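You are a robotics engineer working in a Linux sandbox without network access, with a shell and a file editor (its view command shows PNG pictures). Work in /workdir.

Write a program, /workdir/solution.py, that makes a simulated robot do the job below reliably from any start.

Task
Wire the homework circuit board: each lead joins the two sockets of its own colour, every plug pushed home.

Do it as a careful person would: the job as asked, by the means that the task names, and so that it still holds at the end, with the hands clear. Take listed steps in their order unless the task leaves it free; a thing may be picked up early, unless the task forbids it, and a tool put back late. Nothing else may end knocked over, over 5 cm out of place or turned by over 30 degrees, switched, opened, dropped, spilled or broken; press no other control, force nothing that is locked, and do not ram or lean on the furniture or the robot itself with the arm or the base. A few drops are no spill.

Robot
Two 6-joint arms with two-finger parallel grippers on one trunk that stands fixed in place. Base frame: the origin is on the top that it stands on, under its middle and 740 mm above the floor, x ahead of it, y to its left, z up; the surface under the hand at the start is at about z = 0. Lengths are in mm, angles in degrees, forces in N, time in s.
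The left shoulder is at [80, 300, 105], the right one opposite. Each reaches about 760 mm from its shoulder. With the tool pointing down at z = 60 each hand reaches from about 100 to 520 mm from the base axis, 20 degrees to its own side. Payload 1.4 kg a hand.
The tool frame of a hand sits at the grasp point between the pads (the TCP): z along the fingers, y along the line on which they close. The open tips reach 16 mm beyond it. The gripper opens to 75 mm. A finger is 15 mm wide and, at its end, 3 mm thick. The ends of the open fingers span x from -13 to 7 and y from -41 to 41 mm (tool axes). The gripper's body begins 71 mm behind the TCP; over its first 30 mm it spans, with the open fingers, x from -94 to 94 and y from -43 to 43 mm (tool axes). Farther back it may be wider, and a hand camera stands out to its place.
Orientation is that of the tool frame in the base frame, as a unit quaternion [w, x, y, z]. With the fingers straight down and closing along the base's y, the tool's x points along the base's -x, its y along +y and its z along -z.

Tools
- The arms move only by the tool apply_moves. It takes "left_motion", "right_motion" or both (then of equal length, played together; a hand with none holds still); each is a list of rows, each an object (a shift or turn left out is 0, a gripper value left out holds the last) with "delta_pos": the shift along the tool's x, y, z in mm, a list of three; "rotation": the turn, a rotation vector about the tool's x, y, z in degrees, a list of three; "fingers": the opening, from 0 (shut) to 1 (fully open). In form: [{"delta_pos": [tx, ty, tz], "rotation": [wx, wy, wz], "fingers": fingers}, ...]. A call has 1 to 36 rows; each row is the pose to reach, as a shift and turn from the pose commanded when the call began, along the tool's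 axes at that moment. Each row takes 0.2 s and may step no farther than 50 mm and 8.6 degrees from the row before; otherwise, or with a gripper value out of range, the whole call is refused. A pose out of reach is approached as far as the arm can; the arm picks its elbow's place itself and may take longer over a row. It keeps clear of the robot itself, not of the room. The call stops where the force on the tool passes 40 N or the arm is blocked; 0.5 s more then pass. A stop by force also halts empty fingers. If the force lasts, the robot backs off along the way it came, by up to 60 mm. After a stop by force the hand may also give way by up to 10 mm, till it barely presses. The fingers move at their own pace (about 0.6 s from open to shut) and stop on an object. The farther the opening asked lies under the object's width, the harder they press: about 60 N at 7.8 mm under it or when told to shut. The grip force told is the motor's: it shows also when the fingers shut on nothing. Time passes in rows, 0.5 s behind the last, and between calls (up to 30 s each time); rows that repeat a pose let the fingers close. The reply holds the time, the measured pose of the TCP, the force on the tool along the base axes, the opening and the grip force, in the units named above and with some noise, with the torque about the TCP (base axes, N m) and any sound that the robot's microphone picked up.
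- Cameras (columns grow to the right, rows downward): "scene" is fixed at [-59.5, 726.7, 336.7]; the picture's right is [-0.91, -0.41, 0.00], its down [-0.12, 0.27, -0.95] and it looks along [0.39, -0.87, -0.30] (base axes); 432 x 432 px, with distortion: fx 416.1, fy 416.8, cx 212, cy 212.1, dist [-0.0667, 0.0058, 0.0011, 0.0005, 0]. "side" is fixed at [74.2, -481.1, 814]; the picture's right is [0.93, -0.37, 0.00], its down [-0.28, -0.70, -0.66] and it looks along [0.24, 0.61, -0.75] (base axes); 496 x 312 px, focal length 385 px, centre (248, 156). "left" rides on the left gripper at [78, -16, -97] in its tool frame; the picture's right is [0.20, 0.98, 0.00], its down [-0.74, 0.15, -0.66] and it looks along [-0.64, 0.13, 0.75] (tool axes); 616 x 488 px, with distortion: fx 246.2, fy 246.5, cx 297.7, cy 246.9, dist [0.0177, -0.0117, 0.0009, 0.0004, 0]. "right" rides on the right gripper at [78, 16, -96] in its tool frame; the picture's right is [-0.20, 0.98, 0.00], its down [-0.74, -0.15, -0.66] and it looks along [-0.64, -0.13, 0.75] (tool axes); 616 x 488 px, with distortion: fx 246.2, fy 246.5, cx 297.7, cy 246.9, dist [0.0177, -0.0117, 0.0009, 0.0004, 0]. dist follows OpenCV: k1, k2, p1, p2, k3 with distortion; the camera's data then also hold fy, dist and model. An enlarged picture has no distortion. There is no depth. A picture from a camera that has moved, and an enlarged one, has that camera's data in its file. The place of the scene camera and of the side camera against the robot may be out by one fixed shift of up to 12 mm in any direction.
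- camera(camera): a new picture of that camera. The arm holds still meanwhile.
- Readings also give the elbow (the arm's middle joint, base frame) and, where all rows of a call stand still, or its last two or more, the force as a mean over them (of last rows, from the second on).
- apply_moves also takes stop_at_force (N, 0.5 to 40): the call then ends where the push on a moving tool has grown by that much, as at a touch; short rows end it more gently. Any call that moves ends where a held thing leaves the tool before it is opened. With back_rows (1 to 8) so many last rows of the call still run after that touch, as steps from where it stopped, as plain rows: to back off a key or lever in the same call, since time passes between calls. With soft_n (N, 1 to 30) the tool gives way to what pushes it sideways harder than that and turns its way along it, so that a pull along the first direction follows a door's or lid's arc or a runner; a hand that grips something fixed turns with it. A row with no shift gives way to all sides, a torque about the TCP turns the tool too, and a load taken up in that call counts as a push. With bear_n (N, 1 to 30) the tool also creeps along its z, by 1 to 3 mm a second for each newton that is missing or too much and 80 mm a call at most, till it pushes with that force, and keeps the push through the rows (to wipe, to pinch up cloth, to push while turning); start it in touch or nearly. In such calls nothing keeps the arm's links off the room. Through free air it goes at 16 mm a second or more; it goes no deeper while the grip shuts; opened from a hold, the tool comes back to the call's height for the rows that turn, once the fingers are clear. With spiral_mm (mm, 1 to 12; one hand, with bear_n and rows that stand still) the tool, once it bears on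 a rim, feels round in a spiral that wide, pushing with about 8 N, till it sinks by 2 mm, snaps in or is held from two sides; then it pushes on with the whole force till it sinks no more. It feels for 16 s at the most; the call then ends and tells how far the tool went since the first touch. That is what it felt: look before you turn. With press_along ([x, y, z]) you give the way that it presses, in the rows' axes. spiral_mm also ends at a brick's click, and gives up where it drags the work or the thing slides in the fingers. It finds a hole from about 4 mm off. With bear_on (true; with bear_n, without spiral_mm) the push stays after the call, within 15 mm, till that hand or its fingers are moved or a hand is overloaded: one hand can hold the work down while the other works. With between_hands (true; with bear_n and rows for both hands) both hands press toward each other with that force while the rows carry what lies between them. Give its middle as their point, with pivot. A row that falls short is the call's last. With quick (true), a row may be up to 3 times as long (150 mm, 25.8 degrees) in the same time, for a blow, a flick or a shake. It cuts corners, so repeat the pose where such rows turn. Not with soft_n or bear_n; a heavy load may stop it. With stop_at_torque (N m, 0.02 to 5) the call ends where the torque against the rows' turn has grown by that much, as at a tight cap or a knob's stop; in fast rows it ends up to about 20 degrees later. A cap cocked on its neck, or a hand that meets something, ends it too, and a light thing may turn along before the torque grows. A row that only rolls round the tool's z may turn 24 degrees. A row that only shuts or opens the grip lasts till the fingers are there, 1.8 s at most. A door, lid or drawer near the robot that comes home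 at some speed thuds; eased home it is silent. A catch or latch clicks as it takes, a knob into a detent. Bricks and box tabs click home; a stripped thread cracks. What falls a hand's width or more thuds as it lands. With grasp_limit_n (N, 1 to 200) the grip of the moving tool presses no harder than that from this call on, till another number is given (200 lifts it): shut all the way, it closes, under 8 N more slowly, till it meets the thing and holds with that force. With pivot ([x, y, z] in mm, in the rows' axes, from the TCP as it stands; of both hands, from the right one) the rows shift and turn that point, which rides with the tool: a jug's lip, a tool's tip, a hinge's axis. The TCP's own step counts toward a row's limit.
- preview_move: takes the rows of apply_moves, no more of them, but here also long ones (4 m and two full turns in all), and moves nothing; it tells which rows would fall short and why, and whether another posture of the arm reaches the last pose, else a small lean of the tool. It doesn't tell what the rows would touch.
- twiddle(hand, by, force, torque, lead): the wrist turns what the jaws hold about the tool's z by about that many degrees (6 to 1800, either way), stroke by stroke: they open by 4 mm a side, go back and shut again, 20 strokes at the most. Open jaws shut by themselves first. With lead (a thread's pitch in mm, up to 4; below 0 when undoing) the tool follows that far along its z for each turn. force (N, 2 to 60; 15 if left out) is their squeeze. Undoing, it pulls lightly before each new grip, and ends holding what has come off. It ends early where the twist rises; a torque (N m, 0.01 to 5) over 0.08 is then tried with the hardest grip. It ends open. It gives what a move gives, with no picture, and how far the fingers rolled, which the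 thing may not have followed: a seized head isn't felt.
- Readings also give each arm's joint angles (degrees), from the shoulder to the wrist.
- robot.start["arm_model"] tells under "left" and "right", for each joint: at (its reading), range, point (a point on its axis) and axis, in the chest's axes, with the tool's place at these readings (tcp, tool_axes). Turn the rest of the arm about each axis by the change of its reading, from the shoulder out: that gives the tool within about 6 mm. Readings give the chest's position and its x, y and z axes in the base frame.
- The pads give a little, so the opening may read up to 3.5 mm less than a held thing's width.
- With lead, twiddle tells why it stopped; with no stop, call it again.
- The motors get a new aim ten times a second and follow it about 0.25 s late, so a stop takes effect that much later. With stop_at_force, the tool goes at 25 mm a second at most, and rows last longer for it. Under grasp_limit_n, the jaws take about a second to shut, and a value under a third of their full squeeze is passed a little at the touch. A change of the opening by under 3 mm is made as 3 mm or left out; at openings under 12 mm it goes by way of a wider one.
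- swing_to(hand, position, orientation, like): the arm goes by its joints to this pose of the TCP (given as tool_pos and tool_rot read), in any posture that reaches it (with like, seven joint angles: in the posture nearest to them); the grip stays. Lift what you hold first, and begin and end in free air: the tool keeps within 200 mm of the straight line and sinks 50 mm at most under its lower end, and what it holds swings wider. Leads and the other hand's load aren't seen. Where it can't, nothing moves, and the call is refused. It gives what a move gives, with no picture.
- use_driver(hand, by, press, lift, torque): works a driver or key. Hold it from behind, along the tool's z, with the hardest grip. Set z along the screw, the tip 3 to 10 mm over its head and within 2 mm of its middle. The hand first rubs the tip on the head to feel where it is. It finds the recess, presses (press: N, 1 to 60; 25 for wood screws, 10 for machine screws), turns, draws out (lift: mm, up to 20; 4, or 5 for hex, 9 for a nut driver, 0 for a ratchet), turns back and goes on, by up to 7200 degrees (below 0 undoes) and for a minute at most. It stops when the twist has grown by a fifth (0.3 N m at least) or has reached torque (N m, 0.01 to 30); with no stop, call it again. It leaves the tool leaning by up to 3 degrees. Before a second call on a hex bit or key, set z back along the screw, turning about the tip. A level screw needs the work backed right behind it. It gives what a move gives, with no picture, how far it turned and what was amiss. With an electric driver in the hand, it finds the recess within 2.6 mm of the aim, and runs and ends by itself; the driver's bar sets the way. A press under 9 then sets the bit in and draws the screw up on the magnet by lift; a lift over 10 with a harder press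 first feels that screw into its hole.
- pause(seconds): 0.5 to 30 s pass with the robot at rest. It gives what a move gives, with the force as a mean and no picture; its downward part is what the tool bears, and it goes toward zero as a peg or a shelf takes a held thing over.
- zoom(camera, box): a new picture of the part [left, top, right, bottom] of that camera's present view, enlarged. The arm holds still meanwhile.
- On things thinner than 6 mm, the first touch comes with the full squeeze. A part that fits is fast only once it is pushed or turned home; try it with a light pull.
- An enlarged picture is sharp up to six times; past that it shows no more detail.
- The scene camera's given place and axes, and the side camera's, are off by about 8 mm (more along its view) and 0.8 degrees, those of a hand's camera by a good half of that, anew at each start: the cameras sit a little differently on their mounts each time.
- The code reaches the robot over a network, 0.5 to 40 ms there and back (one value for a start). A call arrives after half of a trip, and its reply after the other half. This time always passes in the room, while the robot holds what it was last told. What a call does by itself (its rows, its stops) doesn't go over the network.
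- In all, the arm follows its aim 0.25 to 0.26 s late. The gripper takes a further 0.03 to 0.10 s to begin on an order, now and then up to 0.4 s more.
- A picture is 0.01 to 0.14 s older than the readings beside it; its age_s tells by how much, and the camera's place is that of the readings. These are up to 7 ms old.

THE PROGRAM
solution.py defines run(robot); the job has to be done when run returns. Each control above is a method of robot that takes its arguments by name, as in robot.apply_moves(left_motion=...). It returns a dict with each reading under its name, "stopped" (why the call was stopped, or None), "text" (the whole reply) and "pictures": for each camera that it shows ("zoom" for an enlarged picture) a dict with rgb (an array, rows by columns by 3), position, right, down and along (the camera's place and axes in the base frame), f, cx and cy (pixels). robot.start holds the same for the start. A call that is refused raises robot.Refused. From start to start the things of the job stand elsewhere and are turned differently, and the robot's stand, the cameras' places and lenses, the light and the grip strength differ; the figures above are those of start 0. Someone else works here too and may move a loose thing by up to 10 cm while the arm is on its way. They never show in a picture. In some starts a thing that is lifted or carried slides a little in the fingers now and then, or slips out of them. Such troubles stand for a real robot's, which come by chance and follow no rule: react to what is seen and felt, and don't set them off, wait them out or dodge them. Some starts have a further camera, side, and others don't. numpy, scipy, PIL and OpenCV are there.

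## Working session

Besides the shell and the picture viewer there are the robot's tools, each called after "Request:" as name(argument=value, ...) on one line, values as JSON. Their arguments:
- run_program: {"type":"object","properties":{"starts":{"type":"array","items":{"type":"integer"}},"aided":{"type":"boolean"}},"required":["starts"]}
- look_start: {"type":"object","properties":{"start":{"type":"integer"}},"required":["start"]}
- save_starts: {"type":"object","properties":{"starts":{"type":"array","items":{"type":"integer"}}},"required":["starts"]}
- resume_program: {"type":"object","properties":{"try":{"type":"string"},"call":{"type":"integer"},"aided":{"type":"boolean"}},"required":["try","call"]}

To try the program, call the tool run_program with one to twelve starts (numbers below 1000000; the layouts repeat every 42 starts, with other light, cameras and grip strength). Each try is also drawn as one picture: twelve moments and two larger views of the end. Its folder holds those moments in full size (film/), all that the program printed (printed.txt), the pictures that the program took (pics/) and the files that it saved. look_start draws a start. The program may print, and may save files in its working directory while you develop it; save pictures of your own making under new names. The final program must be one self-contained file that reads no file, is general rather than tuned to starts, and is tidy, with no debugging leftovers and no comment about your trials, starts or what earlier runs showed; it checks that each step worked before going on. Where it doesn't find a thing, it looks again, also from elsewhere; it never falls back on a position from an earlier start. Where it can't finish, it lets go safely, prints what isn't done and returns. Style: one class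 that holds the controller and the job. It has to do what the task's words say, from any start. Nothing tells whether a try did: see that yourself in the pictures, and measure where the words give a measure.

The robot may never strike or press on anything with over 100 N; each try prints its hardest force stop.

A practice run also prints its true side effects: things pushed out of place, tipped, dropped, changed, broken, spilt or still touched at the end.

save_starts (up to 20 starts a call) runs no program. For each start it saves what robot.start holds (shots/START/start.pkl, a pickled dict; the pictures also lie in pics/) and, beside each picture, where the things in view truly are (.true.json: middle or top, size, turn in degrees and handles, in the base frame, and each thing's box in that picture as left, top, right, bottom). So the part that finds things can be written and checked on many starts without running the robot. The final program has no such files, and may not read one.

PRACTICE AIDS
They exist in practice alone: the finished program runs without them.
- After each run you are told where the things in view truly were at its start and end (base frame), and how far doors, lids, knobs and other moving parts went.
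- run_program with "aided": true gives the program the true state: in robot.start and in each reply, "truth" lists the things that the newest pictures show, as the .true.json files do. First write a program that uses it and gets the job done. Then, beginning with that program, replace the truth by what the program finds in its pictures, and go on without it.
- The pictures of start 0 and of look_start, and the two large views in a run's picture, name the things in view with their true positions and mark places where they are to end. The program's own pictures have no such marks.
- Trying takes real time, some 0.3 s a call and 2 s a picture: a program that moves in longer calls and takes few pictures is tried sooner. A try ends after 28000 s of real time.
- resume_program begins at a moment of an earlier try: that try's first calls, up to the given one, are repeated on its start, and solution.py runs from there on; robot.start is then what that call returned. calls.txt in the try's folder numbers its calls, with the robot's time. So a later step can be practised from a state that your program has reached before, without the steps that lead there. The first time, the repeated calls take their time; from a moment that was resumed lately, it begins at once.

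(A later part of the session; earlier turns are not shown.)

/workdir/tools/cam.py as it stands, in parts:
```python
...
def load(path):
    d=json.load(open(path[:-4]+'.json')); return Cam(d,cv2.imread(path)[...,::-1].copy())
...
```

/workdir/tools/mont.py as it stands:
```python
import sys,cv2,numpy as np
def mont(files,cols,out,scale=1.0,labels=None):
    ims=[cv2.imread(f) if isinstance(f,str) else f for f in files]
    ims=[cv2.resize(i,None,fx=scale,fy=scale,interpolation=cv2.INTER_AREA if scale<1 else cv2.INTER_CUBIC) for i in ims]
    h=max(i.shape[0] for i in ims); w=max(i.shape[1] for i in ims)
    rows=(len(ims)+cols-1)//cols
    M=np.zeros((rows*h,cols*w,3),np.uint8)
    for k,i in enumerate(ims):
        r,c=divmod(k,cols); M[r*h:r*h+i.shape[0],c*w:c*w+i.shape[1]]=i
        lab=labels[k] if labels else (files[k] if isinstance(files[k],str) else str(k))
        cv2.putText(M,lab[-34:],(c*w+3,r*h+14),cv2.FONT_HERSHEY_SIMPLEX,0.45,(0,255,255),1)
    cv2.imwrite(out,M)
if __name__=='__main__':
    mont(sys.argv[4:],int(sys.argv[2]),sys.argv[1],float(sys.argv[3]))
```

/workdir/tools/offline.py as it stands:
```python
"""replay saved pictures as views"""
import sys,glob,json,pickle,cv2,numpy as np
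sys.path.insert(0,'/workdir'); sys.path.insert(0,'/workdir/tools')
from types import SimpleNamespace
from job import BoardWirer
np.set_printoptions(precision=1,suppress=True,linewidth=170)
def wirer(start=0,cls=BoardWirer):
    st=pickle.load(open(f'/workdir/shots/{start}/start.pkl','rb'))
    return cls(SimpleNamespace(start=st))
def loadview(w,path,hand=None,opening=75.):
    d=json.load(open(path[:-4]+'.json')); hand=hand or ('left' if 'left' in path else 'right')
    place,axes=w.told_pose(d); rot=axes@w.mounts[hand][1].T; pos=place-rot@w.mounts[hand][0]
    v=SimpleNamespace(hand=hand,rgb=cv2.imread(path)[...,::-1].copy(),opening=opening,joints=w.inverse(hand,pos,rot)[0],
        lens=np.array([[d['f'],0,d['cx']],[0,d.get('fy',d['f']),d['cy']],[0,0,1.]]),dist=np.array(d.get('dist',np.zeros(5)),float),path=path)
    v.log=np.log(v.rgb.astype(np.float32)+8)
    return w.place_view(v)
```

Request:
run_program(starts=[1,5,6,12,17,27], aided=true)

```text
start 1: the program ran to its end; ended at 109 s after 70 calls; force stops 0; side effects: none; picture: runs/009_start1/film.png
truly, at the start (base frame, mm): yellow test lead middle [205.0, 155.0, 5.0]; yellow banana plug middle [165.0, 278.0, 6.0], turned 7.0 degrees; yellow banana plug middle [206.0, 283.0, 6.0], turned 7.0 degrees; blue test lead middle [272.0, 171.0, 5.0]; blue banana plug middle [264.0, 296.0, 6.0], turned -3.0 degrees; blue banana plug middle [305.0, 294.0, 6.0], turned -2.0 degrees; red test lead middle [332.0, -189.0, 5.0]; red banana plug middle [216.0, -208.0, 6.0], turned 90.0 degrees; red banana plug middle [216.0, -168.0, 6.0], turned 90.0 degrees; black test lead middle [257.0, 97.0, 5.0]; black banana plug middle [291.0, 211.0, 6.0], turned -22.0 degrees; black banana plug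 middle [328.0, 195.0, 6.0], turned -22.0 degrees; homework circuit board middle [466.0, 117.0, 62.0], turned -107.0 degrees; yellow fish t-shirt middle [426.0, 628.0, 32.0], its own corners (two of the hem, then the upper outer ends) [[408.0, 619.0, 21.0], [429.0, 613.0, 1.0], [445.0, 688.0, 1.0], [450.0, 523.0, 8.0]], the middle of its top edge [488.0, 624.0, 1.0], 19% lying open
truly, at the end (base frame, mm): yellow test lead middle [205.0, 155.0, 5.0]; yellow banana plug middle [165.0, 278.0, 6.0], turned 7.0 degrees; yellow banana plug middle [206.0, 283.0, 6.0], turned 7.0 degrees; blue test lead middle [272.0, 171.0, 5.0]; blue banana plug middle [264.0, 296.0, 6.0], turned -3.0 degrees; blue banana plug middle [305.0, 294.0, 6.0], turned -2.0 degrees; red test lead middle [332.0, -189.0, 5.0]; red banana plug middle [216.0, -208.0, 6.0], turned 90.0 degrees; red banana plug middle [216.0, -168.0, 6.0], turned 90.0 degrees; black test lead middle [257.0, 97.0, 5.0]; black banana plug middle [291.0, 211.0, 6.0], turned -22.0 degrees; black banana plug middle [328.0, 195.0, 6.0], turned -22.0 degrees; homework circuit board middle [466.0, 117.0, 62.0], turned -107.0 degrees
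[30]  panel [425.8 135.1  43.6 -16.2] sd [2.6 3.9 0.9 0.5] true (array([418.2, 131.6,  44. ]), -17.0)
    left off [-1.2  0.9 -1.4  0.7 -1.3 -0.8] cam [ 1.1 -1.3 -0.9] [-0.3  0.1 -0.2] sag [-0.2  0.1 -0.3] base [0.2 1.4 0.7] | sd [0.6 0.3 0.4 0.4 0.2 0.3 0.3 0.6 0.3 0.1 0.2 0.2]
    right off [ 0.3 -0.2 -0.1 -2.2 -0.9  1.7] cam [ 1.6 -1.3  4.1] [ 0.1 -0.2 -0.2] sag [ 0.3  0.1 -0.3] base [-0.2 -1.4  0.1] | sd [0.4 0.4 0.6 0.5 0.3 0.5 0.4 0.7 0.4 0.2 0.2 0.3]

start 5: the program ran to its end; ended at 145 s after 80 calls; force stops 0; side effects: none; picture: runs/009_start5/film.png
truly, at the start (base frame, mm): yellow test lead middle [169.0, 85.0, 5.0]; yellow banana plug middle [153.0, 212.0, 6.0], turned 0.0 degrees; yellow banana plug middle [195.0, 212.0, 6.0], turned 0.0 degrees; blue test lead middle [236.0, 169.0, 7.0]; blue banana plug middle [255.0, 295.0, 6.0], turned -16.0 degrees; blue banana plug middle [294.0, 283.0, 6.0], turned -16.0 degrees; red test lead middle [262.0, -170.0, 5.0]; red banana plug middle [145.0, -180.0, 6.0], turned 86.0 degrees; red banana plug middle [148.0, -140.0, 6.0], turned 86.0 degrees; black test lead middle [333.0, 65.0, 3.0]; black banana plug middle [291.0, 177.0, 6.0], turned 14.0 degrees; black banana plug middle [332.0, 187.0, 6.0], turned 14.0 degrees; homework circuit board middle [449.0, 154.0, 62.0], turned -90.0 degrees; yellow fish t-shirt middle [426.0, 628.0, 32.0], its own corners (two of the hem, then the upper outer ends) [[408.0, 619.0, 21.0], [429.0, 613.0, 1.0], [445.0, 688.0, 1.0], [450.0, 523.0, 8.0]], the middle of its top edge [488.0, 624.0, 1.0], 19% lying open
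truly, at the end (base frame, mm): yellow test lead middle [169.0, 85.0, 5.0]; yellow banana plug middle [153.0, 212.0, 6.0], turned 0.0 degrees; yellow banana plug middle [195.0, 212.0, 6.0], turned 0.0 degrees; blue test lead middle [236.0, 169.0, 7.0]; blue banana plug middle [255.0, 295.0, 6.0], turned -16.0 degrees; blue banana plug middle [294.0, 283.0, 6.0], turned -16.0 degrees; red test lead middle [262.0, -170.0, 5.0]; red banana plug middle [145.0, -180.0, 6.0], turned 86.0 degrees; red banana plug middle [148.0, -140.0, 6.0], turned 86.0 degrees; black test lead middle [333.0, 65.0, 3.0]; black banana plug middle [291.0, 177.0, 6.0], turned 14.0 degrees; black banana plug middle [332.0, 187.0, 6.0], turned 14.0 degrees; homework circuit board middle [449.0, 154.0, 62.0], turned -90.0 degrees; yellow fish t-shirt middle [426.0, 628.0, 32.0], its own corners (two of the hem, then the upper outer ends) [[408.0, 619.0, 21.0], [429.0, 613.0, 1.0], [445.0, 688.0, 1.0], [450.0, 523.0, 8.0]], the middle of its top edge [488.0, 624.0, 1.0], 19% lying open
[32]  panel [404.9 155.4  44.4   1. ] sd [2.6 3.7 0.9 0.5] true (array([399., 154.,  44.]), 0.0)
    left off [ 0.  -0.  -0.3 -0.4  1.6  2.2] cam [-2.   1.6 12.1] [ 0.2 -0.2  0.4] sag [-0.1 -0.  -0.2] base [ 0.3 -0.4 -0.9] | sd [0.5 0.3 0.4 0.4 0.2 0.3 0.2 0.6 0.3 0.1 0.1 0.2]
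    right off [ 1.8 -0.3 -0.4 -2.5  1.5 -4. ] cam [ 3.1 -0.2 -0.9] [-0.1  0.  -0. ] sag [ 0.3 -0.  -0.4] base [-0.3  0.4 -0. ] | sd [0.4 0.5 0.6 0.5 0.3 0.5 0.4 0.8 0.4 0.2 0.2 0.3]
no free way for the right hand to [252. 271.  61.]

start 6: the program ran to its end; ended at 137 s after 76 calls; force stops 0; side effects: none; picture: runs/009_start6/film.png
truly, at the start (base frame, mm): yellow test lead middle [170.0, 65.0, 6.0]; yellow banana plug middle [147.0, 191.0, 6.0], turned 4.0 degrees; yellow banana plug middle [187.0, 193.0, 6.0], turned 3.0 degrees; blue test lead middle [237.0, 36.0, 5.0]; blue banana plug middle [221.0, 162.0, 6.0], turned 0.0 degrees; blue banana plug middle [261.0, 162.0, 6.0], turned 0.0 degrees; red test lead middle [320.0, -223.0, 5.0]; red banana plug middle [209.0, -263.0, 6.0], turned 101.0 degrees; red banana plug middle [202.0, -223.0, 6.0], turned 100.0 degrees; black test lead middle [318.0, 58.0, 3.0]; black banana plug middle [295.0, 175.0, 6.0], turned 4.0 degrees; black banana plug middle [336.0, 178.0, 6.0], turned 4.0 degrees; homework circuit board middle [438.0, 116.0, 62.0], turned -98.0 degrees; yellow fish t-shirt middle [426.0, 578.0, 32.0], its own corners (two of the hem, then the upper outer ends) [[408.0, 569.0, 21.0], [429.0, 563.0, 1.0], [445.0, 638.0, 1.0], [450.0, 473.0, 8.0]], the middle of its top edge [488.0, 574.0, 1.0], 19% lying open
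truly, at the end (base frame, mm): yellow test lead middle [170.0, 65.0, 6.0]; yellow banana plug middle [147.0, 191.0, 6.0], turned 4.0 degrees; yellow banana plug middle [187.0, 193.0, 6.0], turned 3.0 degrees; blue test lead middle [237.0, 36.0, 5.0]; blue banana plug middle [221.0, 162.0, 6.0], turned 0.0 degrees; blue banana plug middle [261.0, 162.0, 6.0], turned 0.0 degrees; red test lead middle [320.0, -223.0, 5.0]; red banana plug middle [209.0, -263.0, 6.0], turned 101.0 degrees; red banana plug middle [202.0, -223.0, 6.0], turned 100.0 degrees; black test lead middle [318.0, 58.0, 3.0]; black banana plug middle [295.0, 175.0, 6.0], turned 4.0 degrees; black banana plug middle [336.0, 178.0, 6.0], turned 4.0 degrees; homework circuit board middle [438.0, 116.0, 62.0], turned -98.0 degrees; yellow fish t-shirt middle [426.0, 578.0, 32.0], its own corners (two of the hem, then the upper outer ends) [[408.0, 569.0, 21.0], [429.0, 563.0, 1.0], [445.0, 638.0, 1.0], [450.0, 473.0, 8.0]], the middle of its top edge [488.0, 574.0, 1.0], 19% lying open
[32]  panel [398.1 115.2  43.9  -8.6] sd [2.6 3.7 0.9 0.5] true (array([388.5, 123. ,  44. ]), -8.0)
    left off [ 1.3  0.  -0.8 -1.6  1.   3.1] cam [-7.3 -1.4  7.7] [ 0.2 -0.4  0.2] sag [-0.1  0.1 -0.4] base [-0.2  0.4 -0.7] | sd [0.5 0.3 0.4 0.4 0.2 0.3 0.3 0.5 0.3 0.2 0.1 0.2]
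    right off [-1.2  0.8 -0.3  0.5 -0.7 -2.9] cam [ 1.8 -3.7 -1.6] [-0.3 -0.5  0. ] sag [ 0.4  0.  -0.4] base [ 0.2 -0.4  0.9] | sd [0.5 0.5 0.6 0.5 0.3 0.5 0.4 0.8 0.4 0.2 0.2 0.3]

start 12: the program ran to its end; ended at 168 s after 91 calls; force stops 0; side effects: none; picture: runs/009_start12/film.png
truly, at the start (base frame, mm): yellow test lead middle [151.0, 85.0, 6.0]; yellow banana plug middle [149.0, 212.0, 6.0], turned -5.0 degrees; yellow banana plug middle [188.0, 208.0, 6.0], turned -6.0 degrees; blue test lead middle [235.0, 160.0, 5.0]; blue banana plug middle [212.0, 285.0, 6.0], turned 3.0 degrees; blue banana plug middle [252.0, 287.0, 6.0], turned 3.0 degrees; red test lead middle [295.0, -202.0, 5.0]; red banana plug middle [178.0, -194.0, 6.0], turned 77.0 degrees; red banana plug middle [187.0, -155.0, 6.0], turned 77.0 degrees; black test lead middle [303.0, 129.0, 3.0]; black banana plug middle [288.0, 247.0, 6.0], turned 0.0 degrees; black banana plug middle [330.0, 247.0, 6.0], turned 0.0 degrees; homework circuit board middle [453.0, 160.0, 62.0], turned -80.0 degrees; yellow fish t-shirt middle [426.0, 628.0, 32.0], its own corners (two of the hem, then the upper outer ends) [[408.0, 619.0, 21.0], [429.0, 613.0, 1.0], [445.0, 688.0, 1.0], [450.0, 523.0, 8.0]], the middle of its top edge [488.0, 624.0, 1.0], 19% lying open
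truly, at the end (base frame, mm): yellow test lead middle [151.0, 85.0, 6.0]; yellow banana plug middle [149.0, 212.0, 6.0], turned -5.0 degrees; yellow banana plug middle [188.0, 208.0, 6.0], turned -6.0 degrees; blue test lead middle [235.0, 160.0, 5.0]; blue banana plug middle [212.0, 285.0, 6.0], turned 3.0 degrees; blue banana plug middle [252.0, 287.0, 6.0], turned 3.0 degrees; red test lead middle [295.0, -202.0, 5.0]; red banana plug middle [187.0, -155.0, 6.0], turned 77.0 degrees; black test lead middle [303.0, 129.0, 3.0]; black banana plug middle [288.0, 247.0, 6.0], turned 0.0 degrees; black banana plug middle [330.0, 247.0, 6.0], turned 0.0 degrees; homework circuit board middle [453.0, 160.0, 62.0], turned -80.0 degrees; yellow fish t-shirt middle [426.0, 628.0, 32.0], its own corners (two of the hem, then the upper outer ends) [[408.0, 619.0, 21.0], [429.0, 613.0, 1.0], [445.0, 688.0, 1.0], [450.0, 523.0, 8.0]], the middle of its top edge [488.0, 624.0, 1.0], 19% lying open
[37]  panel [395.8 142.5  43.2   9.1] sd [2.6 3.7 0.9 0.5] true (array([403.8, 151.3,  44. ]), 10.0)
    left off [ 1.2  0.1 -0.6  1.8  0.9  4. ] cam [ 0.7  1.2 11.4] [ 0.   0.3 -0.4] sag [ 0.2  0.4 -0.3] base [-0.2 -0.4 -0.4] | sd [0.5 0.3 0.5 0.4 0.2 0.3 0.3 0.6 0.3 0.1 0.2 0.2]
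    right off [-1.1  0.6 -0.8  4.7 -1.4 -2. ] cam [ 3.5 -2.5 -0.1] [ 0.4  0.7 -0. ] sag [ 0.7  0.1 -0.7] base [0.2 0.4 2.2] | sd [0.5 0.6 0.7 0.5 0.2 0.4 0.3 0.7 0.4 0.2 0.2 0.3]

start 17: the program ran to its end; ended at 163 s after 86 calls; force stops 0; side effects: none; picture: runs/009_start17/film.png
truly, at the start (base frame, mm): yellow test lead middle [256.0, 170.0, 3.0]; yellow banana plug middle [160.0, 258.0, 6.0], turned 38.0 degrees; yellow banana plug middle [191.0, 283.0, 6.0], turned 38.0 degrees; blue test lead middle [244.0, 25.0, 5.0]; blue banana plug middle [218.0, 167.0, 7.0], turned 8.0 degrees; blue banana plug middle [276.0, 130.0, 6.0], turned 5.0 degrees; red test lead middle [260.0, -165.0, 5.0]; red banana plug middle [143.0, -180.0, 6.0], turned 88.0 degrees; red banana plug middle [145.0, -139.0, 6.0], turned 88.0 degrees; black test lead middle [278.0, 162.0, 5.0]; black banana plug middle [288.0, 282.0, 6.0], turned -14.0 degrees; black banana plug middle [327.0, 272.0, 6.0], turned -13.0 degrees; homework circuit board middle [449.0, 105.0, 62.0], turned -77.0 degrees; yellow fish t-shirt middle [426.0, 628.0, 32.0], its own corners (two of the hem, then the upper outer ends) [[408.0, 619.0, 21.0], [429.0, 613.0, 1.0], [445.0, 688.0, 1.0], [450.0, 523.0, 8.0]], the middle of its top edge [488.0, 624.0, 1.0], 19% lying open
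truly, at the end (base frame, mm): yellow test lead middle [256.0, 170.0, 3.0]; yellow banana plug middle [160.0, 258.0, 6.0], turned 38.0 degrees; yellow banana plug middle [191.0, 283.0, 6.0], turned 38.0 degrees; blue test lead middle [244.0, 25.0, 5.0]; blue banana plug middle [218.0, 167.0, 7.0], turned 8.0 degrees; blue banana plug middle [276.0, 130.0, 6.0], turned 5.0 degrees; red test lead middle [260.0, -165.0, 5.0]; red banana plug middle [143.0, -180.0, 6.0], turned 88.0 degrees; red banana plug middle [145.0, -139.0, 6.0], turned 88.0 degrees; black test lead middle [278.0, 162.0, 5.0]; black banana plug middle [288.0, 282.0, 6.0], turned -14.0 degrees; black banana plug middle [327.0, 272.0, 6.0], turned -13.0 degrees; homework circuit board middle [449.0, 105.0, 62.0], turned -77.0 degrees; yellow fish t-shirt middle [426.0, 628.0, 32.0], its own corners (two of the hem, then the upper outer ends) [[408.0, 619.0, 21.0], [429.0, 613.0, 1.0], [445.0, 688.0, 1.0], [450.0, 523.0, 8.0]], the middle of its top edge [488.0, 624.0, 1.0], 19% lying open
[35]  panel [392.6 102.2  43.9  14.9] sd [2.5 3.5 0.9 0.5] true (array([400.3,  93.8,  44. ]), 13.0)
    left off [-1.9  0.4  0.2  4.1 -0.5 -1. ] cam [-7.1  2.1 11.8] [ 0.6  0.  -0.1] sag [ 0.1 -0.  -0.4] base [ 0.6 -2.3 -1.8] | sd [0.5 0.4 0.5 0.4 0.2 0.3 0.3 0.6 0.3 0.2 0.2 0.2]
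    right off [ 2.3  0.8 -0.8 -0.1  2.2 -1.9] cam [-6.4 -3.1 11.9] [0.2 0.1 0. ] sag [ 0.4 -0.1 -0.6] base [-0.6  2.3  1.9] | sd [0.4 0.5 0.6 0.4 0.2 0.3 0.3 0.6 0.3 0.2 0.2 0.2]

start 27: the program ran to its end; ended at 116 s after 71 calls; force stops 0; side effects: none; picture: runs/009_start27/film.png
truly, at the start (base frame, mm): yellow test lead middle [174.0, 194.0, 6.0]; yellow banana plug middle [215.0, 315.0, 6.0], turned -25.0 degrees; yellow banana plug middle [251.0, 298.0, 6.0], turned -25.0 degrees; blue test lead middle [285.0, 88.0, 4.0]; blue banana plug middle [267.0, 215.0, 6.0], turned -1.0 degrees; blue banana plug middle [309.0, 214.0, 6.0], turned -1.0 degrees; red test lead middle [334.0, -236.0, 5.0]; red banana plug middle [220.0, -211.0, 6.0], turned 69.0 degrees; red banana plug middle [235.0, -174.0, 6.0], turned 68.0 degrees; black test lead middle [351.0, 152.0, 5.0]; black banana plug middle [346.0, 272.0, 6.0], turned -5.0 degrees; black banana plug middle [386.0, 268.0, 6.0], turned -4.0 degrees; homework circuit board middle [467.0, 176.0, 62.0], turned -92.0 degrees; yellow fish t-shirt middle [476.0, 628.0, 32.0], its own corners (two of the hem, then the upper outer ends) [[458.0, 619.0, 21.0], [479.0, 613.0, 1.0], [495.0, 688.0, 1.0], [500.0, 523.0, 8.0]], the middle of its top edge [538.0, 624.0, 1.0], 19% lying open
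truly, at the end (base frame, mm): yellow test lead middle [174.0, 194.0, 6.0]; yellow banana plug middle [215.0, 315.0, 6.0], turned -25.0 degrees; yellow banana plug middle [251.0, 298.0, 6.0], turned -25.0 degrees; blue test lead middle [285.0, 88.0, 4.0]; blue banana plug middle [267.0, 215.0, 6.0], turned -1.0 degrees; blue banana plug middle [309.0, 214.0, 6.0], turned -1.0 degrees; red test lead middle [334.0, -236.0, 5.0]; red banana plug middle [220.0, -211.0, 6.0], turned 69.0 degrees; red banana plug middle [235.0, -174.0, 6.0], turned 68.0 degrees; black test lead middle [351.0, 152.0, 5.0]; black banana plug middle [346.0, 272.0, 6.0], turned -5.0 degrees; black banana plug middle [386.0, 268.0, 6.0], turned -4.0 degrees; homework circuit board middle [467.0, 176.0, 62.0], turned -92.0 degrees; yellow fish t-shirt middle [476.0, 628.0, 32.0], its own corners (two of the hem, then the upper outer ends) [[458.0, 619.0, 21.0], [479.0, 613.0, 1.0], [495.0, 688.0, 1.0], [500.0, 523.0, 8.0]], the middle of its top edge [538.0, 624.0, 1.0], 19% lying open
[30]  panel [416.5 183.2  43.8  -1. ] sd [2.7 3.8 0.9 0.5] true (array([417. , 177.7,  44. ]), -2.0)
    left off [-0.9 -0.1  0.5  0.9 -0.9 -5.1] cam [0.1 3.5 1.1] [-0.5 -0.3 -0.1] sag [ 0.  -0.2 -0.2] base [ 0.1 -0.  -0.6] | sd [0.6 0.3 0.4 0.4 0.2 0.3 0.3 0.6 0.3 0.1 0.1 0.2]
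    right off [ 0.8  0.4 -0.5 -0.9 -0.4  0.2] cam [-0.4  2.2 -6.1] [ 0.2 -0.1 -0.2] sag [ 0.2 -0.1 -0.5] base [-0.1  0.   1. ] | sd [0.4 0.4 0.6 0.5 0.3 0.5 0.4 0.8 0.5 0.2 0.2 0.3]
```

```bash
cd /workdir && python3 - <<'E'
import sys; sys.path.insert(0,'/workdir/tools')
from offline import *
from mont import mont
ims=[];z=[]
for s in (1,5,17):
    st,cov,tp,log=pickle.load(open(f'runs/009_start{s}/log.pkl','rb'))
    ims+=[v.rgb[:400,:,::-1] for tag,v,_ in log if tag=='survey']
mont(ims,4,'viz/m.png',0.65)
for s in (1,17,5):
    st,cov,tp,log=pickle.load(open(f'runs/009_start{s}/log.pkl','rb'))
    z+=[v.rgb[...,::-1] for tag,v,_ in log if tag=='zoom'][:8]
mont(z,6,'viz/m2.png',0.42)
E
```

```text
(no output)
```

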